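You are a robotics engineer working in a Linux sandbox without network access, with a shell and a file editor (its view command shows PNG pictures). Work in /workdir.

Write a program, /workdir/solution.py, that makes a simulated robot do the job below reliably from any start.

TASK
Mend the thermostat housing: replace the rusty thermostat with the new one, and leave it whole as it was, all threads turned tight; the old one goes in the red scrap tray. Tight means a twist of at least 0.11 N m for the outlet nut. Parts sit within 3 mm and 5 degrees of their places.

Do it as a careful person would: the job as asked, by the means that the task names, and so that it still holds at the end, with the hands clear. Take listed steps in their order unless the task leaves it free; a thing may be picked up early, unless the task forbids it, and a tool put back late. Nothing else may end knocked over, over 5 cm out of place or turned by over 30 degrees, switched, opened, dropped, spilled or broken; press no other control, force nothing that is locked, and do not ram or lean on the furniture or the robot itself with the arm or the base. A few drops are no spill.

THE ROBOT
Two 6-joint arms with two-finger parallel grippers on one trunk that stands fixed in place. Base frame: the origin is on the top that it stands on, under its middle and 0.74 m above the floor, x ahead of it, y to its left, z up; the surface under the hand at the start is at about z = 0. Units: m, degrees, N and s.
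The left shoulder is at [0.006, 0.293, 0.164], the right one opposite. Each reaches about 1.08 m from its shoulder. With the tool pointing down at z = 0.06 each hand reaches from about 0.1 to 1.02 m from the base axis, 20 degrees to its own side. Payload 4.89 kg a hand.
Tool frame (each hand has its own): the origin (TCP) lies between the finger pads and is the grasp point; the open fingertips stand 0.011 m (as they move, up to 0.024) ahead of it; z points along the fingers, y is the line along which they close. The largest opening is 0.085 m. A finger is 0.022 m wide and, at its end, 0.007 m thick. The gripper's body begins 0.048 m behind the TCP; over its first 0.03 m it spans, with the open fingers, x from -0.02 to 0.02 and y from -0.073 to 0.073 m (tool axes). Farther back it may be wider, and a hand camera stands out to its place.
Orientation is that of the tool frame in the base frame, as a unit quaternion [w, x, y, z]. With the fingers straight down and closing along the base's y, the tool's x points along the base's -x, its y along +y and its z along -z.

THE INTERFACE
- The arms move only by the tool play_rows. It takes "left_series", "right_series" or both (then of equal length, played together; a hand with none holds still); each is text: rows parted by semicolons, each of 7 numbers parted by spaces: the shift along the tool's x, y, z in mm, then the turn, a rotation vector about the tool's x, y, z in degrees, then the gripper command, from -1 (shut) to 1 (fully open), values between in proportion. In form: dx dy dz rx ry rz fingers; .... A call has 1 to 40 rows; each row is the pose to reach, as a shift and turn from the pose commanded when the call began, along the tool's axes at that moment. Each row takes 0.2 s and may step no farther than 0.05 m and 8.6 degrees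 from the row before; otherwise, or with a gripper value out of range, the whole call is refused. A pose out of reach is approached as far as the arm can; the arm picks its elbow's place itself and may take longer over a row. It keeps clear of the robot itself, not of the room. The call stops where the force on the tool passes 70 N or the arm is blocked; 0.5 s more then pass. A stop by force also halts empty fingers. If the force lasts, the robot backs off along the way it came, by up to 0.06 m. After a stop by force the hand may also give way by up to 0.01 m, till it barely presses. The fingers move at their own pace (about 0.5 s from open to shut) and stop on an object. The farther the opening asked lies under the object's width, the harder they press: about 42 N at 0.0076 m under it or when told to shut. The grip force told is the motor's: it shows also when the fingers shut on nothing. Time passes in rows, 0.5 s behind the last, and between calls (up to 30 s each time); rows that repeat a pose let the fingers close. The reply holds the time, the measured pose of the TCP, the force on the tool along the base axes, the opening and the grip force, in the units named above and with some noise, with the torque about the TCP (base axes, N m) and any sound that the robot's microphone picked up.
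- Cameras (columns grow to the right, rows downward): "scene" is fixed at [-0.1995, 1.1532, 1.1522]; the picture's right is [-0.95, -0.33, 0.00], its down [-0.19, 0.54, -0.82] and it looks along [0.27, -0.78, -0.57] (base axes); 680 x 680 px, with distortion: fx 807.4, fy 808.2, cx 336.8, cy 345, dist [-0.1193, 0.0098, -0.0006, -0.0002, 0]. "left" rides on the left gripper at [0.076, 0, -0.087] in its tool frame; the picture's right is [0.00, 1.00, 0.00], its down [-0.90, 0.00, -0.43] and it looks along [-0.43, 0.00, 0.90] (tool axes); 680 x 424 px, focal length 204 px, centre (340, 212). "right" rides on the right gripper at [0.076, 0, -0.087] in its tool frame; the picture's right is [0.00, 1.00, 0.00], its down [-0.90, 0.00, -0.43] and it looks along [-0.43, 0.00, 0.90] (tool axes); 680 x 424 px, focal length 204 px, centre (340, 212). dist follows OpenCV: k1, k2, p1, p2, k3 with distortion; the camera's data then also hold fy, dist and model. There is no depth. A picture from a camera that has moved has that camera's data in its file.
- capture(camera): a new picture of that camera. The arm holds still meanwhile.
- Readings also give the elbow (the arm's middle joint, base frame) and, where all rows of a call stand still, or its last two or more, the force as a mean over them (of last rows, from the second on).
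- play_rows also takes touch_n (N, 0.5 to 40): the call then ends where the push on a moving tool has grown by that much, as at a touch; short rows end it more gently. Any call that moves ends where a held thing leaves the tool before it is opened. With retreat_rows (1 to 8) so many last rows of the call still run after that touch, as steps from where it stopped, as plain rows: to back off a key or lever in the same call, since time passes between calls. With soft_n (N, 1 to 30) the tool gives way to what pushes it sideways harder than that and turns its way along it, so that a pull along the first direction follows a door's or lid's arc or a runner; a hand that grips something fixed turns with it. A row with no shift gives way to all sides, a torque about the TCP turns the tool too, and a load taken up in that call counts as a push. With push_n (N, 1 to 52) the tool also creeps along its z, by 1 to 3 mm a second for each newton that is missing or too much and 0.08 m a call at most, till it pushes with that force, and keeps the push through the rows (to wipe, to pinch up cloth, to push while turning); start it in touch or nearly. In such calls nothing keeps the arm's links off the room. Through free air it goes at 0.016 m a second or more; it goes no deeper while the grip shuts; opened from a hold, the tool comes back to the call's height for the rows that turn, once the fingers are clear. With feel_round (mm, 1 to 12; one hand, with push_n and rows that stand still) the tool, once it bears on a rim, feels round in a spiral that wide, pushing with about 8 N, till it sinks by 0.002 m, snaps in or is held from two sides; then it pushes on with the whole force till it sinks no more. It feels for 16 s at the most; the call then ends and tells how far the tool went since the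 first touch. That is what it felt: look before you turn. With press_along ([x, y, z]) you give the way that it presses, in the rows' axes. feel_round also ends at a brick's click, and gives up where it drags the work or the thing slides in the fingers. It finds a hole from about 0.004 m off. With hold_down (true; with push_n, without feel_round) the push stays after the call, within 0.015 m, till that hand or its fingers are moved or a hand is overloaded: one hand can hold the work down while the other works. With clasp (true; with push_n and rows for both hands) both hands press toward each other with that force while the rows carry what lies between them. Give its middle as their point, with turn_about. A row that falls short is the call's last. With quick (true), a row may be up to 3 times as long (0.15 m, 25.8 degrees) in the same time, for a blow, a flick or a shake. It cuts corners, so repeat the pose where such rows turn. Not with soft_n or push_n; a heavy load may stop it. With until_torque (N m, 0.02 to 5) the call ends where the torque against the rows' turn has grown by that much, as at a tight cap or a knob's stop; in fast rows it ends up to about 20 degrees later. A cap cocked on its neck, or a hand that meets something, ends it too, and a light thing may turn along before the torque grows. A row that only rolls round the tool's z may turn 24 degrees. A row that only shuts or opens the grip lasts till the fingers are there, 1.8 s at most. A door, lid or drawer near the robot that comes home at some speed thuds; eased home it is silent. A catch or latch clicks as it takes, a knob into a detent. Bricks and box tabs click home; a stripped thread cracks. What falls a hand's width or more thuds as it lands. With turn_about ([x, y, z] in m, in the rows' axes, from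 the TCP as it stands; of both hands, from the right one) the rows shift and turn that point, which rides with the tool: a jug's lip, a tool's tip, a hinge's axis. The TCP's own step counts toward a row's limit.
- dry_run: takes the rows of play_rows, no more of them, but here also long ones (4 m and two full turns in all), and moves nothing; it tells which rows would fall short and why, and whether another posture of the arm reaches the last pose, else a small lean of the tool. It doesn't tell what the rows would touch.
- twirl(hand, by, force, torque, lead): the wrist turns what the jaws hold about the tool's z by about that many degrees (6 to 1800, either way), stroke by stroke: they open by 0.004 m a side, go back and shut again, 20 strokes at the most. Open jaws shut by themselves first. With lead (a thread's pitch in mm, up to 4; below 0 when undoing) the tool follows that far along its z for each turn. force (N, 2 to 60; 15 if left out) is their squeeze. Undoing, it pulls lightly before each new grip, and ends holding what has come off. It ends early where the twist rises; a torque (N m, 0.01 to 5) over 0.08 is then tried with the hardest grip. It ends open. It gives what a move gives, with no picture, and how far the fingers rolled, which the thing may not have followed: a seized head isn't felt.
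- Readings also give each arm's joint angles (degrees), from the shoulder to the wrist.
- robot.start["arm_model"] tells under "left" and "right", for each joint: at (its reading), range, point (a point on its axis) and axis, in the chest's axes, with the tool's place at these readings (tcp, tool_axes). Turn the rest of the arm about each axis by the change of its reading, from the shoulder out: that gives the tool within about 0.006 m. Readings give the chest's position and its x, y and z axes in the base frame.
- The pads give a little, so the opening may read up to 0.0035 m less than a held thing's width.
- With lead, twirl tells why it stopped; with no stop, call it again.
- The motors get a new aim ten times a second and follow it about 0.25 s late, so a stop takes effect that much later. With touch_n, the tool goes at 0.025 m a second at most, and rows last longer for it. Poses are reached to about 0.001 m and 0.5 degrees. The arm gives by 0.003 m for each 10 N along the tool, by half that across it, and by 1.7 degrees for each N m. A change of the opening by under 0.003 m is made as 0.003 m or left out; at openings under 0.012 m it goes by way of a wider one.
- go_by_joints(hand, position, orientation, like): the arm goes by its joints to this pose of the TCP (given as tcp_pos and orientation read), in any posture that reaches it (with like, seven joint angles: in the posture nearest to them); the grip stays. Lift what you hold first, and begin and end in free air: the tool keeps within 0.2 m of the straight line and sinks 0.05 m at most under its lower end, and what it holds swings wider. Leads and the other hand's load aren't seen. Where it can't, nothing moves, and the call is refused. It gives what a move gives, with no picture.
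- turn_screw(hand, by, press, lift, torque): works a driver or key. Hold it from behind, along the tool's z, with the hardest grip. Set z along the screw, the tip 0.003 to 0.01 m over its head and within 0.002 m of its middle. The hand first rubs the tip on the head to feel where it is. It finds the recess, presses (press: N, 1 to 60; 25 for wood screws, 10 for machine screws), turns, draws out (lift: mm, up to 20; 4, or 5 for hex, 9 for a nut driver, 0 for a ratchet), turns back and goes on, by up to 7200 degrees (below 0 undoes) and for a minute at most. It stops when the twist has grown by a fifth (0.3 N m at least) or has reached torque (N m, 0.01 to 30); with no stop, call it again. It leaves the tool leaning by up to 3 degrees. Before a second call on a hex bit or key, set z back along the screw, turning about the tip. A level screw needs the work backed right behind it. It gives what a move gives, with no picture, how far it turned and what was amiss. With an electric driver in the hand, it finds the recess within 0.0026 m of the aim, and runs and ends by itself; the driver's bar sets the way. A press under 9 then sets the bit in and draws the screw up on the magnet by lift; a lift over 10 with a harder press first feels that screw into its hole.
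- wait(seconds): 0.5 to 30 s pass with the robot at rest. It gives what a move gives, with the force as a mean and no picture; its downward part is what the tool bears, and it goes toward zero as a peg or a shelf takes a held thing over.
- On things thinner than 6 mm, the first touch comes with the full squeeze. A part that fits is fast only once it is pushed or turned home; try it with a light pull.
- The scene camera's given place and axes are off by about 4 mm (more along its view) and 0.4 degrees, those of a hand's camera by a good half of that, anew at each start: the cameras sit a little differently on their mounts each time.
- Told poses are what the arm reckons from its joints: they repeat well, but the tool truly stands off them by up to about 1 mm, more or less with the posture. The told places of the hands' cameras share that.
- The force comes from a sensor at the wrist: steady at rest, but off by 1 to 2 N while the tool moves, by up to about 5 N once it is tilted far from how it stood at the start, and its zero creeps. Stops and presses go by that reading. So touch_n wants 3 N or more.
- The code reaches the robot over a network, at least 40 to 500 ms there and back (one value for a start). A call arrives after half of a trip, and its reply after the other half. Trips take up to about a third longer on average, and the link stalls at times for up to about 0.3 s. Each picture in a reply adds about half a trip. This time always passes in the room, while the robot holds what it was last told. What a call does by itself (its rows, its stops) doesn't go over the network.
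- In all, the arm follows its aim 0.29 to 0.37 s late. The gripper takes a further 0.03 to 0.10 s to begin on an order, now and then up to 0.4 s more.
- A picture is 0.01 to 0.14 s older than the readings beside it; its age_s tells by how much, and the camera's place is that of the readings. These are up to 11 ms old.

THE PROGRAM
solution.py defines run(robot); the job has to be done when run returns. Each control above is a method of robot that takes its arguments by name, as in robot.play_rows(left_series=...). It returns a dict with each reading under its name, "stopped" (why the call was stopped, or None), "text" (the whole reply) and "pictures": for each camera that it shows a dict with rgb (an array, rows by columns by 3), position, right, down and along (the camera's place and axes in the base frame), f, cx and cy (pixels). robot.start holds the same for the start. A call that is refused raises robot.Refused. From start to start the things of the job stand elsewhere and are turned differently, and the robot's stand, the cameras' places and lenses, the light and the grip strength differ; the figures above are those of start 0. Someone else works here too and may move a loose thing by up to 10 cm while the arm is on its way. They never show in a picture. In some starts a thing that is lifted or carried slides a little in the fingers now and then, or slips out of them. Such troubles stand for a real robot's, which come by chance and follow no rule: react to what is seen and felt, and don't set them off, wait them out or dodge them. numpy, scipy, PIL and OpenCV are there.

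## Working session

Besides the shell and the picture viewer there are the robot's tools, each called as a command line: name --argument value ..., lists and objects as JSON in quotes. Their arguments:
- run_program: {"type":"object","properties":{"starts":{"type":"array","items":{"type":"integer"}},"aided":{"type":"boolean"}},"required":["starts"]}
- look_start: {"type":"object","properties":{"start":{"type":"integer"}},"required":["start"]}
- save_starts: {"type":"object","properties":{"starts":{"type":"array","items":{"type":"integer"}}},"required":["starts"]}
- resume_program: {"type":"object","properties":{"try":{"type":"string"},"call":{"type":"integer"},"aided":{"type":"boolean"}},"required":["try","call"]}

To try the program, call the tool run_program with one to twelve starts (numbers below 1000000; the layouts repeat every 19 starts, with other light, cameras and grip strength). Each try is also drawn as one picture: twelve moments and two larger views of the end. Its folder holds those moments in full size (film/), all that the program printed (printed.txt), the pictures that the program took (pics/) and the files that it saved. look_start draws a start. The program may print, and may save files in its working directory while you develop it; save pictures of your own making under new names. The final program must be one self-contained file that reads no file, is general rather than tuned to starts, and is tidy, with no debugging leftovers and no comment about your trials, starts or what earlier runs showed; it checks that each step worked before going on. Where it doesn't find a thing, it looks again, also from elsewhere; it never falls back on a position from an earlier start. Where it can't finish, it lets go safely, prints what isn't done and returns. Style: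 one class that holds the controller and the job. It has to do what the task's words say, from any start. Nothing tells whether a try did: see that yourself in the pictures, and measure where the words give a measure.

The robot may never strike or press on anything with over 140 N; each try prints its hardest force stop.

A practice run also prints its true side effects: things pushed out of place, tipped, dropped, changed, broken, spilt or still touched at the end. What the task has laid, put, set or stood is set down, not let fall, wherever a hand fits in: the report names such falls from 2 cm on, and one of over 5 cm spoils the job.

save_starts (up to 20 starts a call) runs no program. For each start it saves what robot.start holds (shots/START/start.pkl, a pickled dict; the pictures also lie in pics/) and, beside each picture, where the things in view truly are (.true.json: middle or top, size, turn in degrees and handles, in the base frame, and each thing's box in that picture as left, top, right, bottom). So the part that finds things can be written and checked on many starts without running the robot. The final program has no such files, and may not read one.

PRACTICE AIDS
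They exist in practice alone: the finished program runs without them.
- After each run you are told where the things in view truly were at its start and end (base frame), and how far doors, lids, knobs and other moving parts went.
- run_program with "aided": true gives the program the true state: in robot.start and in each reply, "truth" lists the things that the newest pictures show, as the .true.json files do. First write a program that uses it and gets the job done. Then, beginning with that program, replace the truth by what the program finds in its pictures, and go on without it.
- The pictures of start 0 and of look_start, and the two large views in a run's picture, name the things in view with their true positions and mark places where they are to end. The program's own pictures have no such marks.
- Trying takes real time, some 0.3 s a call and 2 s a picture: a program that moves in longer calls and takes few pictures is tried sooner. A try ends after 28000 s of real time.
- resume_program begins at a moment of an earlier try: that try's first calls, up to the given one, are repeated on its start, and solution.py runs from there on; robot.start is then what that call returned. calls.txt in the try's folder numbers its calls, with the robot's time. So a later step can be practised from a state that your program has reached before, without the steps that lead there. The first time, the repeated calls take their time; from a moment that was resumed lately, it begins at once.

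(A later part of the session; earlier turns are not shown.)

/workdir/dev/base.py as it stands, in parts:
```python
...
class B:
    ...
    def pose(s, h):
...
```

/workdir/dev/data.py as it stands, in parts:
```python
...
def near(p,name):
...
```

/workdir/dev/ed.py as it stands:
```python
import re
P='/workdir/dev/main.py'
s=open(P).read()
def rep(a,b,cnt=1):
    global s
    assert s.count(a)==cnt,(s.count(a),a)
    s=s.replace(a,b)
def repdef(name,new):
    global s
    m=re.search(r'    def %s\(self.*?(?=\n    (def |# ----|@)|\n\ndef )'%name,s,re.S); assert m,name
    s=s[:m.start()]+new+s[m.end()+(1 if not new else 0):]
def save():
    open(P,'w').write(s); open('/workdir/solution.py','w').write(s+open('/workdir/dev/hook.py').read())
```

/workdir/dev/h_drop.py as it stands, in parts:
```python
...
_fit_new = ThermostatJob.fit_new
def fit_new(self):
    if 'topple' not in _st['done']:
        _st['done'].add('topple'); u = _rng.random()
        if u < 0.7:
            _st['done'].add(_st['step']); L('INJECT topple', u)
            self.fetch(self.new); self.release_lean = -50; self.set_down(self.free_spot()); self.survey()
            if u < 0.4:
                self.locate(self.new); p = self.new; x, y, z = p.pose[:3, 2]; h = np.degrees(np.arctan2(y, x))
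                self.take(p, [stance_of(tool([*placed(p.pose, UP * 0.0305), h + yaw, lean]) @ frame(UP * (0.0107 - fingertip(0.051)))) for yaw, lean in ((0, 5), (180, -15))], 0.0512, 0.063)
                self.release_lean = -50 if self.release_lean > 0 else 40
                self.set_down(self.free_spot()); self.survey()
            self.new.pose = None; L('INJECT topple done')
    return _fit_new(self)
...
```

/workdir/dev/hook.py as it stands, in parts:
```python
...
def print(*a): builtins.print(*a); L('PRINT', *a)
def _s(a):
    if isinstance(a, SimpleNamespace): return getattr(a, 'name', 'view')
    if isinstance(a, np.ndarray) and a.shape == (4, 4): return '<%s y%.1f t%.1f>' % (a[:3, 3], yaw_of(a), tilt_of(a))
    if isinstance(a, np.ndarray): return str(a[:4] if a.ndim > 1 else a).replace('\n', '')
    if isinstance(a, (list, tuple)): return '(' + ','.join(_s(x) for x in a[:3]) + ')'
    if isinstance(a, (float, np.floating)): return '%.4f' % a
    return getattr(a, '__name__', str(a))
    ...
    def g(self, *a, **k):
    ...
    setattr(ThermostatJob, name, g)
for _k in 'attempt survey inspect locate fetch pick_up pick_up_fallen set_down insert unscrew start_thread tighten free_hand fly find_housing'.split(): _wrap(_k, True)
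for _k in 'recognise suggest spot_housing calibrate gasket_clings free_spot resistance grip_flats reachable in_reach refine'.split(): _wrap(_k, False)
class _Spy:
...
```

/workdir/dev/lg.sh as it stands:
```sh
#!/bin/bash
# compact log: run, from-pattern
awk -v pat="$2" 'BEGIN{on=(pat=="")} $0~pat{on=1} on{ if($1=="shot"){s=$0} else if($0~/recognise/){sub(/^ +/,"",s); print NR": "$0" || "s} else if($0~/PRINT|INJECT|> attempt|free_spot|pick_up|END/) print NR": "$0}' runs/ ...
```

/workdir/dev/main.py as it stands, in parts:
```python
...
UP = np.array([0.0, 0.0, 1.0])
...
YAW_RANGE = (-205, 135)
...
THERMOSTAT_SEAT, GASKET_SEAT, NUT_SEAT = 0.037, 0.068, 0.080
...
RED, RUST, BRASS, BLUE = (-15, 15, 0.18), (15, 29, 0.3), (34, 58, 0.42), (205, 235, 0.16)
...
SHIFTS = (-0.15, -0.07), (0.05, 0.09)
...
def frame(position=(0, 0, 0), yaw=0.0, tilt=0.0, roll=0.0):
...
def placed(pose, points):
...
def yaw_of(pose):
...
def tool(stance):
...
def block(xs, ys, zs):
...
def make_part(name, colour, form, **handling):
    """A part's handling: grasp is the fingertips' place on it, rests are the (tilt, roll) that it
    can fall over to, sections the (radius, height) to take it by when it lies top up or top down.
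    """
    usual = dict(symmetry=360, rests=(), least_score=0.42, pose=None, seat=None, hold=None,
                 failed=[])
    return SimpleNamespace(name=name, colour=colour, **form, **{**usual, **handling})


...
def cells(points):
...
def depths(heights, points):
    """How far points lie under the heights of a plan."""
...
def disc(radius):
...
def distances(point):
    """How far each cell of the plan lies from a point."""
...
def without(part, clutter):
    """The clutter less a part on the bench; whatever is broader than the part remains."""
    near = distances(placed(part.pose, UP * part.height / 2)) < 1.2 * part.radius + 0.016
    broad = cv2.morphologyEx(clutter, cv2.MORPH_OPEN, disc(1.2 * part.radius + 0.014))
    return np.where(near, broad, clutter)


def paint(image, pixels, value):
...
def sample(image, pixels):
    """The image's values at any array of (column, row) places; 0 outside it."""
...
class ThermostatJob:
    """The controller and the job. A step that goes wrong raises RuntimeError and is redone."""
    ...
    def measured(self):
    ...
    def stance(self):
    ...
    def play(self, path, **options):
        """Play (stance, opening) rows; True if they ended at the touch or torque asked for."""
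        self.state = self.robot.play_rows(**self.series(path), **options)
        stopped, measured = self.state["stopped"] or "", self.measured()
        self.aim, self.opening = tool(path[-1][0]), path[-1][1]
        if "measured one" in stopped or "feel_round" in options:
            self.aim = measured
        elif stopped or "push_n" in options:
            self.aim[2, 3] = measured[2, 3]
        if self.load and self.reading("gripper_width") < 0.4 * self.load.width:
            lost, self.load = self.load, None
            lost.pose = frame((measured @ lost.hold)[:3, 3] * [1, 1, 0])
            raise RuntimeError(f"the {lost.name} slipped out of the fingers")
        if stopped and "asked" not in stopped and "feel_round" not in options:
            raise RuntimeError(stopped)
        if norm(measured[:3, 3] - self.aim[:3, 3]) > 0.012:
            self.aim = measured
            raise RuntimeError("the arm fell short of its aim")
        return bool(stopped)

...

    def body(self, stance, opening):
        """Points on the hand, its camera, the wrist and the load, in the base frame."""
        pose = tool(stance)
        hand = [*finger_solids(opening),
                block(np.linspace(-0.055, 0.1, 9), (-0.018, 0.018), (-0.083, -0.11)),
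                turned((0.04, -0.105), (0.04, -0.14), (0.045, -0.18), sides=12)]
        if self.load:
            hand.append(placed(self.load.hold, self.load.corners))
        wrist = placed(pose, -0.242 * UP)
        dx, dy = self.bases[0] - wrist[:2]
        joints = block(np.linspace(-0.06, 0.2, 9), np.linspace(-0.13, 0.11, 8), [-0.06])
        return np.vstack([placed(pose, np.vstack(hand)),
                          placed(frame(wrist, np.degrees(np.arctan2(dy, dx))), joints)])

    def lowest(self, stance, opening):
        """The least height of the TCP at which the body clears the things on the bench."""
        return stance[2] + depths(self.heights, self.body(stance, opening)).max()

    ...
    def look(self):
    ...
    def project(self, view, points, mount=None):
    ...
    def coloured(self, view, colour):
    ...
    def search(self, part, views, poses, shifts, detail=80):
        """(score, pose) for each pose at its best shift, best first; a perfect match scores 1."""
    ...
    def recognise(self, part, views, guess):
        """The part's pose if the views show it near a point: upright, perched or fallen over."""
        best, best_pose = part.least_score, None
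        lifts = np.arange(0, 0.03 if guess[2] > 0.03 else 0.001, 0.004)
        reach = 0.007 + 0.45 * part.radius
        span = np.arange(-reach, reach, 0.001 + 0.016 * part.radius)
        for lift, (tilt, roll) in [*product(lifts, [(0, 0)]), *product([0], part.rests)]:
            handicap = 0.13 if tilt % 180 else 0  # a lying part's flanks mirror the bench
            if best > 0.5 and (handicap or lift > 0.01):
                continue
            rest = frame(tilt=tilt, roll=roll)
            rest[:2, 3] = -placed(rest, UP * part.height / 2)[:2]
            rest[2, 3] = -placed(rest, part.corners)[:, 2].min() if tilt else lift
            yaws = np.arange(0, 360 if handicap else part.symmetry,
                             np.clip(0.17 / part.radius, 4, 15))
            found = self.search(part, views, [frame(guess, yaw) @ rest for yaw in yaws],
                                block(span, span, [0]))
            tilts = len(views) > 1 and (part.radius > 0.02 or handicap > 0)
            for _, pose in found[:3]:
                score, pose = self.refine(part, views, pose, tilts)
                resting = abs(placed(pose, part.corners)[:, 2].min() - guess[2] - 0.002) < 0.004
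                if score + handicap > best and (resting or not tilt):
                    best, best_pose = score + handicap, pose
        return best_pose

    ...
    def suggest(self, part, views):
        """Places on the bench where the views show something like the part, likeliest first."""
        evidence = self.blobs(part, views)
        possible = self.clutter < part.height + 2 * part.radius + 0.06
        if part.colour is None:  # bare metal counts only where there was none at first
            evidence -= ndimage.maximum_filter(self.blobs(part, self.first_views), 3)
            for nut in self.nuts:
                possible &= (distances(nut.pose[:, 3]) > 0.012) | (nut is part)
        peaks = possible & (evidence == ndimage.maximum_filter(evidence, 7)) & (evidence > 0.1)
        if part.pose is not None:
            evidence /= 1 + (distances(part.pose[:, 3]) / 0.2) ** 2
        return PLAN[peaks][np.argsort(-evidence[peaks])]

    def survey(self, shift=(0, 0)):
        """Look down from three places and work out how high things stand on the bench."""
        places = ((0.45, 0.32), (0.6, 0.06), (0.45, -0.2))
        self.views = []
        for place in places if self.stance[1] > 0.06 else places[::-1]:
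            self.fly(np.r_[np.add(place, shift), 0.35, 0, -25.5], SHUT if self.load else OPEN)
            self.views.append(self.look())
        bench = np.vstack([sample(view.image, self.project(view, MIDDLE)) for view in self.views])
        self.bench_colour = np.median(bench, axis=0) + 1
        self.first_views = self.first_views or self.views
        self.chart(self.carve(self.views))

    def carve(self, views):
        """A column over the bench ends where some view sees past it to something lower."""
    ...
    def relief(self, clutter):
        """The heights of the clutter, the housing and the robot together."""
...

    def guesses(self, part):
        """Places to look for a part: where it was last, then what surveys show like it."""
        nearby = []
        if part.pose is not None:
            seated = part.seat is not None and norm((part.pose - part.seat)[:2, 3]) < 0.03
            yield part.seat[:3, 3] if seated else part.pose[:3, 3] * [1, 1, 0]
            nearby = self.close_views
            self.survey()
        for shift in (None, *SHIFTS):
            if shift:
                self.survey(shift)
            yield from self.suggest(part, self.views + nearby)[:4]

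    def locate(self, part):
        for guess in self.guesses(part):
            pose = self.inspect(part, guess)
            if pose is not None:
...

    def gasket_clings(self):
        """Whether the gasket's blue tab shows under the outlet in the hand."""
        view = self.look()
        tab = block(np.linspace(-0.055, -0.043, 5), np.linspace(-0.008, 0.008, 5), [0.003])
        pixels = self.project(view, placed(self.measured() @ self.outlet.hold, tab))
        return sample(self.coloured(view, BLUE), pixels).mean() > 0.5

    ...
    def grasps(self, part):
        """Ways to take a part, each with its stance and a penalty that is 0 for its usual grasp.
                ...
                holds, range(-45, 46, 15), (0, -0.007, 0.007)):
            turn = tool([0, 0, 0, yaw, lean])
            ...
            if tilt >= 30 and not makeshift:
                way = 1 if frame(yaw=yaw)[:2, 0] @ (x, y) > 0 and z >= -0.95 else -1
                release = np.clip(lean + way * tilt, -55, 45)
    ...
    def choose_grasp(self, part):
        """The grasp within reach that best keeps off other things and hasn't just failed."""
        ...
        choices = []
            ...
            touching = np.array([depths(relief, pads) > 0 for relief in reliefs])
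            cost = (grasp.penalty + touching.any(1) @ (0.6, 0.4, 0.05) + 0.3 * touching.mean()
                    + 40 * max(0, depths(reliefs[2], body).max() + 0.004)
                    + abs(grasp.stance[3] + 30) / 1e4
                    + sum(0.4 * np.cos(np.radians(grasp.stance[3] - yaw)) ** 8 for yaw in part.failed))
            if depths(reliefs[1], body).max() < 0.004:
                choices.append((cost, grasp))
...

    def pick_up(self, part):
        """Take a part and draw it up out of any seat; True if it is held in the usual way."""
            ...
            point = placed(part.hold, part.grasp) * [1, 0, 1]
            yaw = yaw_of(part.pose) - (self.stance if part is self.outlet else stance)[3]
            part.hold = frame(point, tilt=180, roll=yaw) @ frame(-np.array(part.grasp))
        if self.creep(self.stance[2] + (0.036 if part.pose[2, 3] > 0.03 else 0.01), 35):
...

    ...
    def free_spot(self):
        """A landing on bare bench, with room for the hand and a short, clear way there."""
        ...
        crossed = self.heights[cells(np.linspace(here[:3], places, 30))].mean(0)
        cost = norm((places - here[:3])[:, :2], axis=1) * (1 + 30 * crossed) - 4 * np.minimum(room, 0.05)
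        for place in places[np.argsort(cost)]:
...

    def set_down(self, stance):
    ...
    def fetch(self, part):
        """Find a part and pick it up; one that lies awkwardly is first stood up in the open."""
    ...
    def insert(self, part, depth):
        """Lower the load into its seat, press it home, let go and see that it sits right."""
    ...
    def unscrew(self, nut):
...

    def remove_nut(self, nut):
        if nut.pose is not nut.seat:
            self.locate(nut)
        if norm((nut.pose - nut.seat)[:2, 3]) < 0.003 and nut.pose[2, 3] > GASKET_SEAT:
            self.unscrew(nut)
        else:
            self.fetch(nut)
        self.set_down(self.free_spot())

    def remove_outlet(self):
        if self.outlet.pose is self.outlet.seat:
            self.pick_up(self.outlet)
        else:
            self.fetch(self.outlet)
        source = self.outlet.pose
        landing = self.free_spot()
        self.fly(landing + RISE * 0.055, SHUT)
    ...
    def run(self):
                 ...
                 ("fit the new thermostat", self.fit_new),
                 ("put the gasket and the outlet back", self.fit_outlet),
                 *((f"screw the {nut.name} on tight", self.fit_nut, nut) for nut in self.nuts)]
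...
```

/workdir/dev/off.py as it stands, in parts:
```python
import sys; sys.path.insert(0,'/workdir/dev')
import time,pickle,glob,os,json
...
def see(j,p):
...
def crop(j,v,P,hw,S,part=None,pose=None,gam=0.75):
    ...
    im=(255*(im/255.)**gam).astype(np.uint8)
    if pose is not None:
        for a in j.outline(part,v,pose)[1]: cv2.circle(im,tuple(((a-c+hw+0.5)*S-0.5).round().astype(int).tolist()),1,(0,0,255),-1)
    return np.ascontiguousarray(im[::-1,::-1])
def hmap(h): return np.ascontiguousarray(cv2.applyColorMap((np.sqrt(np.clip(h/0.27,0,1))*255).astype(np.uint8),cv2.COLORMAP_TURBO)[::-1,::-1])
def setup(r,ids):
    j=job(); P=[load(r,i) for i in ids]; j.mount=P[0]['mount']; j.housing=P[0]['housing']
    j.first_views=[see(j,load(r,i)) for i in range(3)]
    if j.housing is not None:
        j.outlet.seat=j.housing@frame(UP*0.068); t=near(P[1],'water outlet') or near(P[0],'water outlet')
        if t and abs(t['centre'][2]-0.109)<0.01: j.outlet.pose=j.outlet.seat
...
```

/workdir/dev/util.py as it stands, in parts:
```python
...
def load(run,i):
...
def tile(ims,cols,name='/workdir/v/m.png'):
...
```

```bash
cd /workdir/dev; cat > /tmp/e.py <<'E'
import sys; sys.path.insert(0,'/workdir/dev')
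from ed import *
rep('''            yaw = yaw_of(part.pose) - (self.stance if part is self.outlet else stance)[3]
''','''            yaw = yaw_of(part.pose) - (yaw_of(self.measured()) if part is self.outlet else stance[3])
''')
rep('''@ (x, y) > 0 and z >= -0.95 else -1''','''@ (x, y) > 0 else -1''')
repdef('guesses','''    def guesses(self, part):
        """Places to look for a part: where it was last, then what surveys show like it."""
        nearby = []
        if part.pose is not None:
            off_seat = np.inf if part.seat is None else norm((part.pose - part.seat)[:2, 3])
            if off_seat < 0.03 or (part.dropped and off_seat < 0.15):
                yield part.seat[:3, 3]
            if off_seat >= 0.03:
                yield part.pose[:3, 3] * [1, 1, 0]
            nearby = self.close_views
            self.survey()
        for shift in (None, *SHIFTS):
            if shift:
                self.survey(shift)
            yield from self.suggest(part, self.views + nearby)[:4]
''')
repdef('guesses','''    def guesses(self, part):
        """Places to look for a part: where it was last, what surveys show like it, its seat."""
        nearby = []
        if part.pose is not None:
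            seated = part.seat is not None and norm((part.pose - part.seat)[:2, 3]) < 0.03
            yield part.seat[:3, 3] if seated else part.pose[:3, 3] * [1, 1, 0]
            nearby = self.close_views
            self.survey()
        for shift in (None, *SHIFTS):
            if shift:
                self.survey(shift)
            yield from self.suggest(part, self.views + nearby)[:4]
            if part.seat is not None and part.hold is not None:
                yield part.seat[:3, 3]
''')
rep('''        possible = self.clutter < part.height + 2 * part.radius + 0.06
''','''        bench = np.zeros_like(evidence)
        paint(bench, np.argwhere(self.heights == 0)[:, ::-1], 1)
        possible = (bench > 0) & (self.clutter < part.height + 2 * part.radius + 0.06)
''')
rep('''        best, best_pose = part.least_score, None
''','''        best, best_pose = part.least_score + 0.08 * (len(views) == 1), None
''')
rep('''            if pose is not None:
                part.pose = pose
                return
''','''            if pose is not None and (part is not self.gasket or self.tab_shows(self.close_views, pose)):
                part.pose = pose
                return
''')
repdef('gasket_clings','''    def tab_shows(self, views, pose):
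        """Whether some view shows the blue tab that the gasket would have in this pose."""
        tab = placed(pose, block(np.linspace(-0.055, -0.043, 5), np.linspace(-0.008, 0.008, 5), [0.003]))
        return any(sample(self.coloured(view, BLUE), self.project(view, tab)).mean() > 0.5
                   for view in views)

    def gasket_clings(self):
        return self.tab_shows([self.look()], self.measured() @ self.outlet.hold)
''')
rep('4 * np.minimum(room, 0.05)','4 * np.minimum(room, 0.08)')
save()
E
python /tmp/e.py; cat > t11.py <<'E'
from off import *
import re
def cases(r):
    L=open(f'/workdir/runs/{r}/log.txt').read().split('\n'); sv=[];cl=[];mode=None;last=None
    for i,l in enumerate(L):
        w=l.split()
        if not w: continue
        if w[0]=='>' and w[1]=='survey': sv=[];mode=sv
        elif w[0]=='>' and w[1]=='inspect': cl=[];mode=cl
        elif w[0]=='shot' and mode is not None and len(mode)<3: mode.append(int(w[1]))
        elif w[0]=='recognise': last=l; mode=None
        elif w[0]=='>' and w[1].startswith('pick_up') and 'recognise' in L[i-1]:
            m=re.search(r'recognise (.*) \(view.*?\[(.*?)\] = <\[(.*?)\] y(.*) t(.*)>',last)
            yield i,m[1],list(sv),list(cl),np.array(m[2].split(),float),np.array(m[3].split(),float),float(m[4]),float(m[5])
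def prep(r,c):
    i,name,sv,cl,guess,pos,yaw,tilt=c
    j=setup(r,sv); part=[p for p in (*j.nuts,j.old,j.new,j.outlet,j.gasket) if p.name==name][0]
    j.old.seat=j.new.seat=j.housing@frame(UP*0.037,-90); j.gasket.seat=j.outlet.seat.copy()
    j.close_views=[see(j,load(r,k)) for k in cl]
    part.pose=frame(pos,yaw) if tilt<3 else j.recognise(part,j.close_views,guess)
    j.reachable=lambda *a: YAW_RANGE[0]<a[0][3]<YAW_RANGE[1]
    return j,part
if __name__=='__main__':
  for r in sys.argv[1:]:
    seen=set(); n=0
    for c in cases(r):
        key=(c[1],*(c[5]*100).round())
        if key in seen: continue
        seen.add(key); j,part=prep(r,c)
        if part.pose is None: print(r,c[:2],'unseen'); continue
        t=time.time()
        try: g=j.choose_grasp(part)
        except RuntimeError as e: print(r,c[:2],part.pose[:3,3]-j.housing[:3,3],c[7],e); continue
        n+=1
        if not g.usual: print(r,*c[:2],(part.pose[:3,3]-j.housing[:3,3]).round(3),'t',c[7],g.stance[3:].round(),'pen %.2f w %.3f rel %.0f  %.1fs'%(g.penalty,g.width,g.release,time.time()-t))
    print(r,n)
E
(python t11.py 015_start2{0,1,2,3,4,5,6,7,8,9} 015_start32 015_start37 > /tmp/o1 2>&1 &) ; python t11.py 017_start{19,22,24,29,30,31,33,34,35,36}; cat /tmp/o1
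```

```text
Traceback (most recent call last):
  File "/workdir/dev/t11.py", line 29, in <module>
    seen.add(key); j,part=prep(r,c)
                          ~~~~^^^^^
  File "/workdir/dev/t11.py", line 17, in prep
    j=setup(r,sv); part=[p for p in (*j.nuts,j.old,j.new,j.outlet,j.gasket) if p.name==name][0]
  File "/workdir/dev/off.py", line 41, in setup
    j.carve(); return j
    ~~~~~~~^^
TypeError: ThermostatJob.carve() missing 1 required positional argument: 'views'Traceback (most recent call last):
  File "/workdir/dev/t11.py", line 29, in <module>
    seen.add(key); j,part=prep(r,c)
                          ~~~~^^^^^
  File "/workdir/dev/t11.py", line 17, in prep
    j=setup(r,sv); part=[p for p in (*j.nuts,j.old,j.new,j.outlet,j.gasket) if p.name==name][0]
  File "/workdir/dev/off.py", line 41, in setup
    j.carve(); return j
    ~~~~~~~^^
TypeError: ThermostatJob.carve() missing 1 required positional argument: 'views'
```

```bash
cd /workdir/dev; sed -i 's/j.carve(); return j/j.chart(j.carve(j.views)); return j/' off.py; (python t11.py 015_start2{0,1,2,3,4,5,6,7,8,9} 015_start32 015_start37 > /tmp/o1 2>&1 &) ; python t11.py 017_start{19,22,24,29,30,31,33,34,35,36}; sleep 20; cat /tmp/o1
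```

```text
017_start19 1
017_start22 3
017_start24 277 right nut [-0.116 -0.154  0.007] t 95.2 [24.  0.] pen 0.07 w 0.017 rel -55  0.6s
017_start24 347 right nut [-0.129 -0.16   0.008] t 96.7 [-159.   15.] pen 0.06 w 0.017 rel -55  0.6s
017_start24 810 left nut [ 0.113  0.167 -0.001] t 0.0 [-24.  15.] pen 0.06 w 0.013 rel 15  0.6s
017_start24 897 left nut [ 0.032  0.244 -0.   ] t 0.0 [-27. -15.] pen 0.06 w 0.013 rel -15  0.6s
017_start24 (1130, 'far nut') [0.0725 0.0462 0.0116] 180.0 the hand can't get at the far nut
017_start24 10
017_start29 188 far nut [0.089 0.172 0.008] t 94.6 [-71.  15.] pen 0.06 w 0.017 rel -55  0.6s
017_start29 268 far nut [0.144 0.149 0.002] t 0.0 [-5. 15.] pen 0.06 w 0.013 rel 15  0.4s
017_start29 393 right nut [-0.139 -0.025  0.008] t 95.6 [79.  0.] pen 0.07 w 0.017 rel -55  0.7s
017_start29 463 right nut [-0.139 -0.025  0.008] t 96.5 [81.  0.] pen 0.07 w 0.017 rel -55  0.7s
017_start29 652 outlet [ 0.135 -0.255 -0.   ] t 0.1 [-7. 15.] pen 0.06 w 0.034 rel 15  0.5s
017_start29 1060 rusty thermostat [-0.027  0.562  0.01 ] t 66.0 [-75. -45.] pen 0.48 w 0.050 rel -45  0.6s
017_start29 8
017_start30 637 new thermostat [-0.09   0.263  0.009] t 62.6 [8. 0.] pen 0.04 w 0.051 rel -55  0.7s
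017_start30 5
017_start31 169 left nut [0.065 0.19  0.012] t 180.0 [-73.  15.] pen 0.06 w 0.017 rel -55  0.8s
017_start31 219 left nut [0.078 0.271 0.008] t 93.1 [32. 15.] pen 0.06 w 0.017 rel -55  0.8s
017_start31 769 new thermostat [0.162 0.391 0.039] t 124.3 [56. 15.] pen 0.06 w 0.030 rel -55  0.8s
017_start31 7
017_start33 639 new thermostat [-0.187 -0.026  0.009] t 62.3 [-45. -15.] pen 0.07 w 0.051 rel 45  0.7s
017_start33 1073 far nut [ 0.046 -0.119 -0.   ] t 0.0 [-79. -30.] pen 0.22 w 0.013 rel -30  0.6s
017_start33 9
017_start34 640 new thermostat [0.084 0.225 0.04 ] t 125.0 [-90.  15.] pen 0.06 w 0.030 rel -55  0.8s
017_start34 842 new thermostat [0.083 0.225 0.04 ] t 124.7 [-91.  15.] pen 0.06 w 0.030 rel -55  0.8s
017_start34 7
017_start35 (216, 'far nut') [ 0.0993 -0.0023 -0.0001] 0.0 the hand can't get at the far nut
017_start35 0
017_start36 218 far nut [ 0.088 -0.172  0.007] t 90.8 [125. -15.] pen 0.21 w 0.017 rel -55  0.6s
017_start36 1
015_start20 838 right nut [-0.011 -0.468  0.01 ] t 95.3 [-15.   0.] pen 0.30 w 0.016 rel 0  0.7s
015_start20 900 right nut [-0.012 -0.467  0.018] t 100.2 [0. 0.] pen 0.30 w 0.015 rel 0  0.7s
015_start20 965 right nut [-0.014 -0.464  0.029] t 103.5 [ 89. -45.] pen 0.18 w 0.017 rel 45  0.6s
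015_start20 (1030, 'right nut') unseen
015_start20 1095 right nut [-0.018 -0.46   0.043] t 104.3 [-88.  15.] pen 0.16 w 0.017 rel -55  0.6s
015_start20 10
015_start21 324 new thermostat [0.124 0.026 0.   ] t 0.1 [58. 15.] pen 0.06 w 0.012 rel 15  0.7s
015_start21 6
015_start22 4
015_start23 358 new thermostat [0.042 0.211 0.   ] t 0.5 [-90. -30.] pen 0.52 w 0.051 rel -30  0.8s
015_start23 6
015_start24 2
015_start25 6
015_start26 6
015_start27 6
015_start28 6
015_start29 388 new thermostat [-0.141  0.159  0.041] t 125.6 [-194.   15.] pen 0.06 w 0.030 rel -55  0.6s
015_start29 2
015_start32 6
015_start37 6
```

```bash
cd /workdir/dev; cat > /tmp/e.py <<'E'
import sys; sys.path.insert(0,'/workdir/dev')
from ed import *
rep('''    near = distances(placed(part.pose, UP * part.height / 2)) < 1.2 * part.radius + 0.016
    broad = cv2.morphologyEx(clutter, cv2.MORPH_OPEN, disc(1.2 * part.radius + 0.014))
    return np.where(near, broad, clutter)
''','''    gaps = distances(placed(part.pose, UP * part.height / 2)) - 1.2 * part.radius
    broad = cv2.morphologyEx(clutter, cv2.MORPH_OPEN, disc(1.2 * part.radius + 0.014))
    return np.where(gaps < 0.016, broad, clutter) * (gaps > 0)
''')
rep('''            cost = (grasp.penalty + touching''','''            cost = (grasp.penalty - 0.2 * grasp.usual + touching''')
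save()
E
python /tmp/e.py; cat > a.py <<'E'
from t11 import *
ims=[]
for r,k in (('017_start35',216),('017_start24',1130),('015_start21',324)):
    c=[c for c in cases(r) if c[0]==k][0]; j,part=prep(r,c)
    cl=without(part,j.carve(j.views+j.close_views)); h=j.relief(cl); a,b=cells(part.pose[:3,3])
    im=cv2.resize(hmap(h[a-52:a+53,b-52:b+53]),None,fx=4,fy=4,interpolation=0); cv2.circle(im,(210,210),8,(255,255,255))
    print(r,[t for t in load(r,c[2][1])['truth'] if t['name']=='leaflet'],j.housing[:3,3],len(j.close_views))
    print((h[a-10:a+50:2,b]*1000).round())
    ims+=[im,load(r,c[3][0])['rgb'][::-1,::-1,::-1][:,130:550].copy(),cv2.resize(cv2.imread(sorted(glob.glob(f'/workdir/runs/{r}/film/*'))[0]),(420,420))]
    G=list(j.grasps(part)); rel=cv2.dilate(h,disc(0.004))
    def d(g):
        B=j.body(g.stance,g.opening); Q=placed(inv(tool(g.stance)),B); B=B[Q[:,2]<0];Q=Q[Q[:,2]<0]; x=depths(rel,B); return x.max(),Q[x.argmax()],B[x.argmax()]-j.housing[:3,3]
    for g in sorted(G,key=lambda g:d(g)[0])[:3]: print(g.stance[3:],g.penalty,d(g))
tile(ims,3)
E
python a.py
```

```text
017_start35 [{'name': 'leaflet', 'centre': [0.616, 0.019, 0.133], 'size': [0.42, 0.193, 0.265], 'yaw': -91.0, 'tilt': 0, 'foot_top_z': [0.0, 0.265]}, {'name': 'leaflet', 'centre': [0.876, 0.15, 0.133], 'size': [0.42, 0.193, 0.265], 'yaw': 90.0, 'tilt': 0, 'foot_top_z': [0.0, 0.265]}] [0.3298 0.07   0.    ] 3
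[ 90.  80.   0.   0.   0.   0.   0.   0.   0.   0.   0.   0.   0.   0.   0.   0.   0. 105. 165. 225. 270. 270. 270. 270. 270. 270. 270. 210. 165. 120.]
[-182.  -15.] 0.16499999999999998 (np.float64(0.008935138206743284), array([-0.02 ,  0.   , -0.048]), array([ 0.0696, -0.0013,  0.0711]))
[-180.  -15.] 0.46499999999999997 (np.float64(0.01954260290999678), array([-0.055, -0.018, -0.083]), array([0.0265, 0.0157, 0.0935]))
[ 60. -30.] 0.5249999999999999 (np.float64(0.025720200947971686), array([ 0.018 ,  0.0305, -0.0202]), array([0.0716, 0.0107, 0.0543]))
017_start24 [{'name': 'leaflet', 'centre': [0.558, 0.128, 0.133], 'size': [0.42, 0.193, 0.265], 'yaw': -103.0, 'tilt': 0, 'foot_top_z': [0.0, 0.265]}, {'name': 'leaflet', 'centre': [0.876, 0.15, 0.133], 'size': [0.42, 0.193, 0.265], 'yaw': 90.0, 'tilt': 0, 'foot_top_z': [0.0, 0.265]}] [0.3306 0.0701 0.    ] 3
[ 56.  30.  30.  30.   0.   0.   0.   0.   0.   0.   0.   0.  36.  75. 105. 135. 150. 180. 210. 240. 270. 270. 270. 225. 270. 270. 270. 240. 270. 270.]
[ 82.2927 -15.    ] 0.11 (np.float64(0.010746529493821044), array([-0.018 ,  0.0475, -0.0202]), array([0.0292, 0.0803, 0.0453]))
[ 82.2927 -15.    ] 0.21499999999999997 (np.float64(0.010746529493821044), array([-0.018 ,  0.0475, -0.0202]), array([0.0301, 0.0872, 0.0453]))
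[-97.7073  15.    ] 0.06 (np.float64(0.010746529493821058), array([ 0.018 , -0.0475, -0.0202]), array([0.0292, 0.0803, 0.0453]))
015_start21 [{'name': 'leaflet', 'centre': [0.577, 0.143, 0.133], 'size': [0.42, 0.193, 0.265], 'yaw': -90.0, 'tilt': 0, 'foot_top_z': [0.0, 0.265]}, {'name': 'leaflet', 'centre': [0.826, 0.2, 0.133], 'size': [0.42, 0.193, 0.265], 'yaw': 90.0, 'tilt': 0, 'foot_top_z': [0.0, 0.265]}] [0.28   0.1205 0.    ] 3
[  0.   0.   0.   0.   0.   0.   0.   0.   0.   0.   0.   0.   0.   0.   0.  75. 105. 135. 180. 210. 255. 270. 270. 270. 210. 210. 270. 270. 270. 270.]
[58.5 15. ] 0.06 (np.float64(-0.05821074811854132), array([ 0.018,  0.04 , -0.068]), array([0.0695, 0.0129, 0.1262]))
[-121.5  -15. ] 0.06 (np.float64(-0.05821074811854132), array([-0.018, -0.04 , -0.068]), array([0.0695, 0.0129, 0.1262]))
[-210.  -15.] 0.46499999999999997 (np.float64(-0.049731587119213244), array([ 0.1  , -0.018, -0.083]), array([0.2027, 0.0017, 0.1397]))
```

View /workdir/v/m.png

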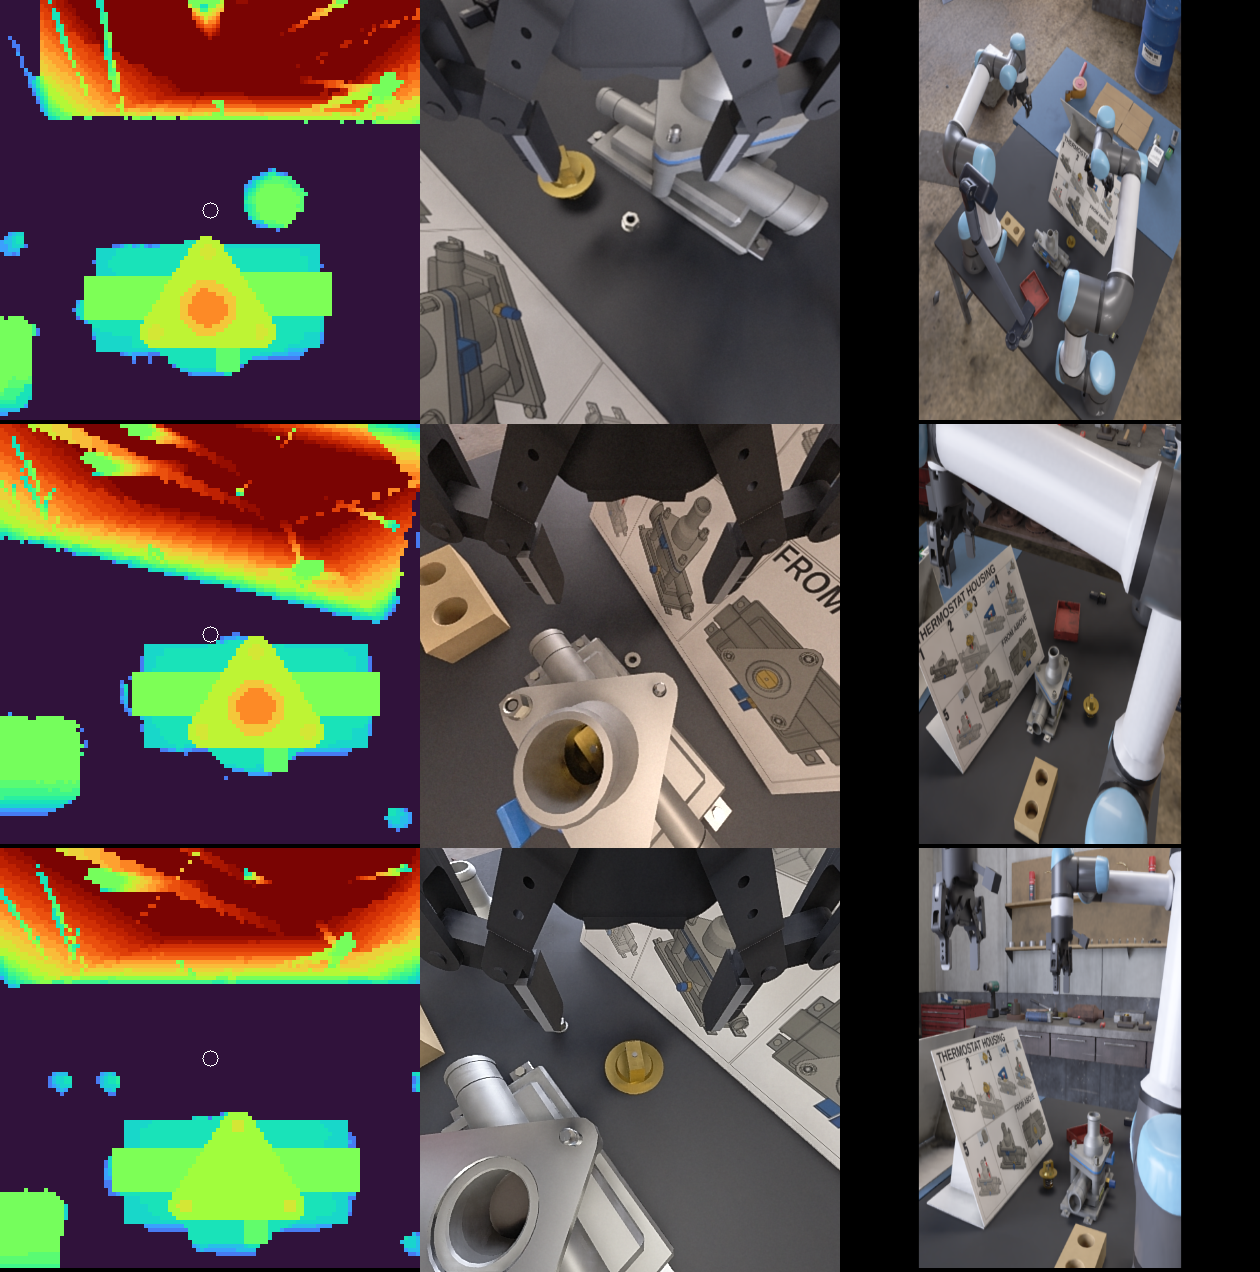

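```bash
cd /workdir/dev; cat > /tmp/e.py <<'E'
import sys; sys.path.insert(0,'/workdir/dev')
from ed import *
rep('''Look down from three places''','''Look down from four places''')
rep('''places = ((0.45, 0.32), (0.6, 0.06), (0.45, -0.2))''','''places = ((0.45, 0.32), (0.71, 0.12), (0.59, 0.03), (0.45, -0.2))''')
rep('''if depths(reliefs[1], body).max() < 0.004:''','''if depths(reliefs[0], body).max() < 0:''')
rep('''                    + 40 * max(0, depths(reliefs[2], body).max() + 0.004)
''','''                    + sum(20 * max(0, depths(relief, body).max() + 0.004) for relief in reliefs)
''')
rep('''            lost.pose = frame((measured @ lost.hold)[:3, 3] * [1, 1, 0])
''','''            lost.pose, lost.fell = frame((measured @ lost.hold)[:3, 3] * [1, 1, 0]), True
''')
rep('failed=[])','fell=False, failed=[])')
repdef('remove_nut','''    def remove_nut(self, nut):
        if nut.pose is not nut.seat:
            self.locate(nut)
        if nut.pose[2, 3] > GASKET_SEAT:
            if norm((nut.pose - nut.seat)[:2, 3]) < 0.003:
                self.unscrew(nut)
            else:
                self.fetch(nut)
            self.set_down(self.free_spot())

    def gather_nut(self, nut):
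        """Bring a nut that fell out into the open, while the outlet is out of the way."""
        if nut.fell:
            self.fetch(nut)
            self.set_down(self.free_spot())
''')
rep('''                 ("put the gasket and the outlet back"''','''                 *((f"lay the {nut.name} ready", self.gather_nut, nut) for nut in self.nuts),
                 ("put the gasket and the outlet back"''')
save()
E
python /tmp/e.py; sed -i 's/pick_up pick_up_fallen set_down/pick_up set_down/; s/gasket_clings free_spot/gasket_clings choose_grasp free_spot/' hook.py
python - <<'E'
p='/workdir/dev/hook.py'; s=open(p).read()
s=s.replace("return getattr(a, 'name', 'view')","return '%s pen%.2f w%.3f rel%.0f' % (a.stance[3:].round(), a.penalty, a.width, a.release) if hasattr(a, 'penalty') else getattr(a, 'name', 'view')")
open(p,'w').write(s)
p='/workdir/dev/h_drop.py'; s=open(p).read()
s=s[:s.index('            if u < 0.4:')]+'''            if u < 0.45:
                self.locate(self.new); g = self.grasps
                def wrong(part):
                    for x in g(part):
                        if x.leeway < 0.003 and abs(x.stance[4]) < 1 and x.release > 0: x.release = -50; yield x
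                self.grasps = wrong
                try: self.pick_up(self.new)
                finally: del self.grasps
                self.set_down(self.free_spot()); self.survey()
            self.new.pose = None; L('INJECT topple done')
    return _fit_new(self)
ThermostatJob.fit_new = fit_new
'''
open(p,'w').write(s)
p='/workdir/dev/t11.py'; s=open(p).read()
s=s.replace("len(mode)<3","len(mode)<(4 if mode is sv and int(r[:3])>17 else 3)")
open(p,'w').write(s)
p='/workdir/dev/off.py'; s=open(p).read()
s=s.replace("for i in range(3)]","for i in range(len(ids))]").replace("t=near(P[1],'water outlet') or near(P[0],'water outlet')","t=near(P[-2],'water outlet') or near(P[1],'water outlet') or near(P[0],'water outlet')")
open(p,'w').write(s)
E
sed -i 's/free_spot|pick_up|END/choose_grasp|END/' lg.sh
cat main.py hook.py h_drop.py > ../solution.py; python -c "import ast;ast.parse(open('/workdir/solution.py').read())"; python t11.py 015_start21 015_start23 017_start24 017_start35 017_start29; df -h /workdir | tail -1; du -sh /workdir/runs
```

```text
015_start21 324 new thermostat [0.124 0.026 0.   ] t 0.1 [58. 15.] pen 0.06 w 0.012 rel 15  0.7s
015_start21 6
015_start23 358 new thermostat [0.042 0.211 0.   ] t 0.5 [-90. -30.] pen 0.52 w 0.051 rel -30  0.7s
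015_start23 6
017_start24 277 right nut [-0.116 -0.154  0.007] t 95.2 [24.  0.] pen 0.07 w 0.017 rel -55  0.7s
017_start24 347 right nut [-0.129 -0.16   0.008] t 96.7 [-159.   15.] pen 0.06 w 0.017 rel -55  0.6s
017_start24 810 left nut [ 0.113  0.167 -0.001] t 0.0 [-24.  15.] pen 0.06 w 0.013 rel 15  0.5s
017_start24 (1130, 'far nut') [0.0725 0.0462 0.0116] 180.0 the hand can't get at the far nut
017_start24 10
017_start35 (216, 'far nut') [ 0.0993 -0.0023 -0.0001] 0.0 the hand can't get at the far nut
017_start35 0
017_start29 188 far nut [0.089 0.172 0.008] t 94.6 [-71.  15.] pen 0.06 w 0.017 rel -55  0.6s
017_start29 268 far nut [0.144 0.149 0.002] t 0.0 [-5. 15.] pen 0.06 w 0.013 rel 15  0.4s
017_start29 393 right nut [-0.139 -0.025  0.008] t 95.6 [79.  0.] pen 0.07 w 0.017 rel -55  0.6s
017_start29 463 right nut [-0.139 -0.025  0.008] t 96.5 [81.  0.] pen 0.07 w 0.017 rel -55  0.6s
017_start29 652 outlet [ 0.135 -0.255 -0.   ] t 0.1 [-7. 15.] pen 0.06 w 0.034 rel 15  0.4s
017_start29 1060 rusty thermostat [-0.027  0.562  0.01 ] t 66.0 [-75. -45.] pen 0.48 w 0.050 rel -45  0.6s
017_start29 8
/dev/vda        252G  5.9G   76G   8% /
4.4G	/workdir/runs
```

```bash
cd /workdir/dev; cat > a.py <<'E'
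from t11 import *
ims=[]
for r,k in (('015_start23',358),('015_start21',324),('017_start24',810),('017_start29',652)):
    c=[c for c in cases(r) if c[0]==k][0]; j,part=prep(r,c)
    cl=without(part,j.carve(j.views+j.close_views)); h=j.relief(cl); a,b=cells(part.pose[:3,3])
    im=cv2.resize(hmap(h[a-52:a+53,b-52:b+53]),None,fx=3,fy=3,interpolation=0); cv2.circle(im,(157,157),8,(255,255,255))
    ims+=[im,cv2.resize(load(r,c[3][0])['rgb'][::-1,::-1,::-1][:,130:550].copy(),(315,315))]
    G=list(j.grasps(part)); rel=cv2.dilate(h,disc(0.008))
    def d(g):
        B=j.body(g.stance,g.opening); Q=placed(inv(tool(g.stance)),B); x=depths(rel,B); return x.max().round(3),Q[x.argmax()],B[x.argmax()]-part.pose[:3,3]
    for g in G:
        if g.usual: print(r,g.stance[3:],g.penalty,*d(g))
tile(ims,4)
E
python a.py
```

```text
015_start23 [27.9  0. ] 0.0 0.025 [ 0.0712  0.1149 -0.182 ] [-0.1167  0.0682  0.245 ]
015_start23 [-152.1    0. ] 0.0 0.025 [-0.0712 -0.1149 -0.182 ] [-0.1167  0.0682  0.245 ]
015_start21 [58.5  0. ] 0.0 0.025 [-0.1218 -0.0753 -0.182 ] [0.1278 0.0645 0.245 ]
015_start21 [-121.5    0. ] 0.0 0.025 [ 0.1218  0.0753 -0.182 ] [0.1278 0.0645 0.245 ]
017_start24 [36.5  0. ] 0.0 0.07 [-0.018  -0.0683 -0.068 ] [ 0.0551 -0.0442  0.096 ]
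017_start24 [96.5  0. ] 0.0 0.072 [ 0.018  -0.0531 -0.036 ] [ 0.0548 -0.0119  0.064 ]
017_start24 [-203.5    0. ] 0.0 0.16 [ 0.1   -0.018 -0.083] [ 0.0989 -0.0234  0.111 ]
017_start24 [-143.5    0. ] 0.0 0.07 [ 0.018   0.0683 -0.068 ] [ 0.0551 -0.0442  0.096 ]
017_start24 [-83.5   0. ] 0.0 0.072 [-0.018   0.0531 -0.036 ] [ 0.0548 -0.0119  0.064 ]
017_start24 [-23.5   0. ] 0.0 0.01 [-0.055  0.018 -0.083] [ 0.0576 -0.0054  0.111 ]
017_start29 [-7.3  0. ] 0.0 0.022 [-0.0519  0.1382 -0.182 ] [0.0691 0.1305 0.2484]
017_start29 [-52.3   0. ] 0.0 0.022 [ 0.061   0.1345 -0.182 ] [0.0691 0.1305 0.2484]
017_start29 [37.7  0. ] 0.0 0.022 [-0.1345  0.061  -0.182 ] [0.0691 0.1305 0.2484]
```

View /workdir/v/m.png

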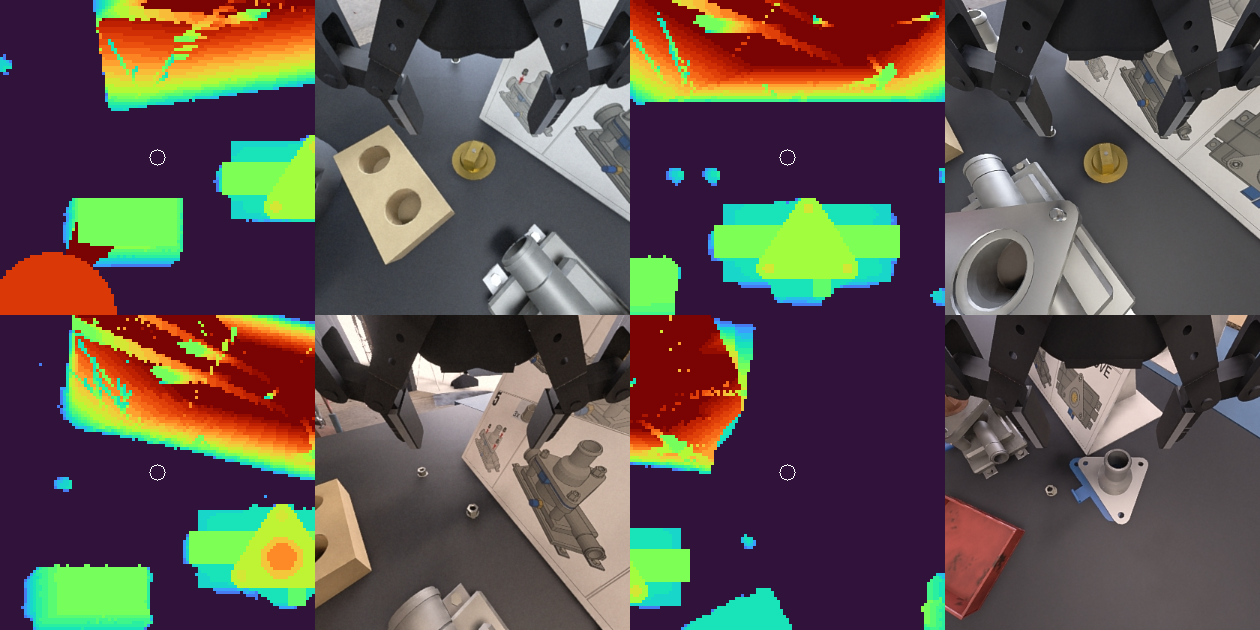

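```bash
cd /workdir/dev; cat > /tmp/e.py <<'E'
import sys; sys.path.insert(0,'/workdir/dev')
from ed import *
rep('''    def body(self, stance, opening):
        """Points on the hand, its camera, the wrist and the load, in the base frame."""''','''    def body(self, stance, opening, spare=0.0):
        """Points on the hand, its camera and its load, and under the wrist with room to spare."""''')
rep('np.linspace(-0.13, 0.11, 8), [-0.06])','np.linspace(-0.13, 0.11, 8), [-0.03 - spare])')
rep('self.body(stance, opening)).max()','self.body(stance, opening, 0.03)).max()')
save()
E
python /tmp/e.py; cat main.py hook.py h_drop.py > ../solution.py; python t11.py 015_start21 015_start23
```

```text
015_start21 6
015_start23 6
```

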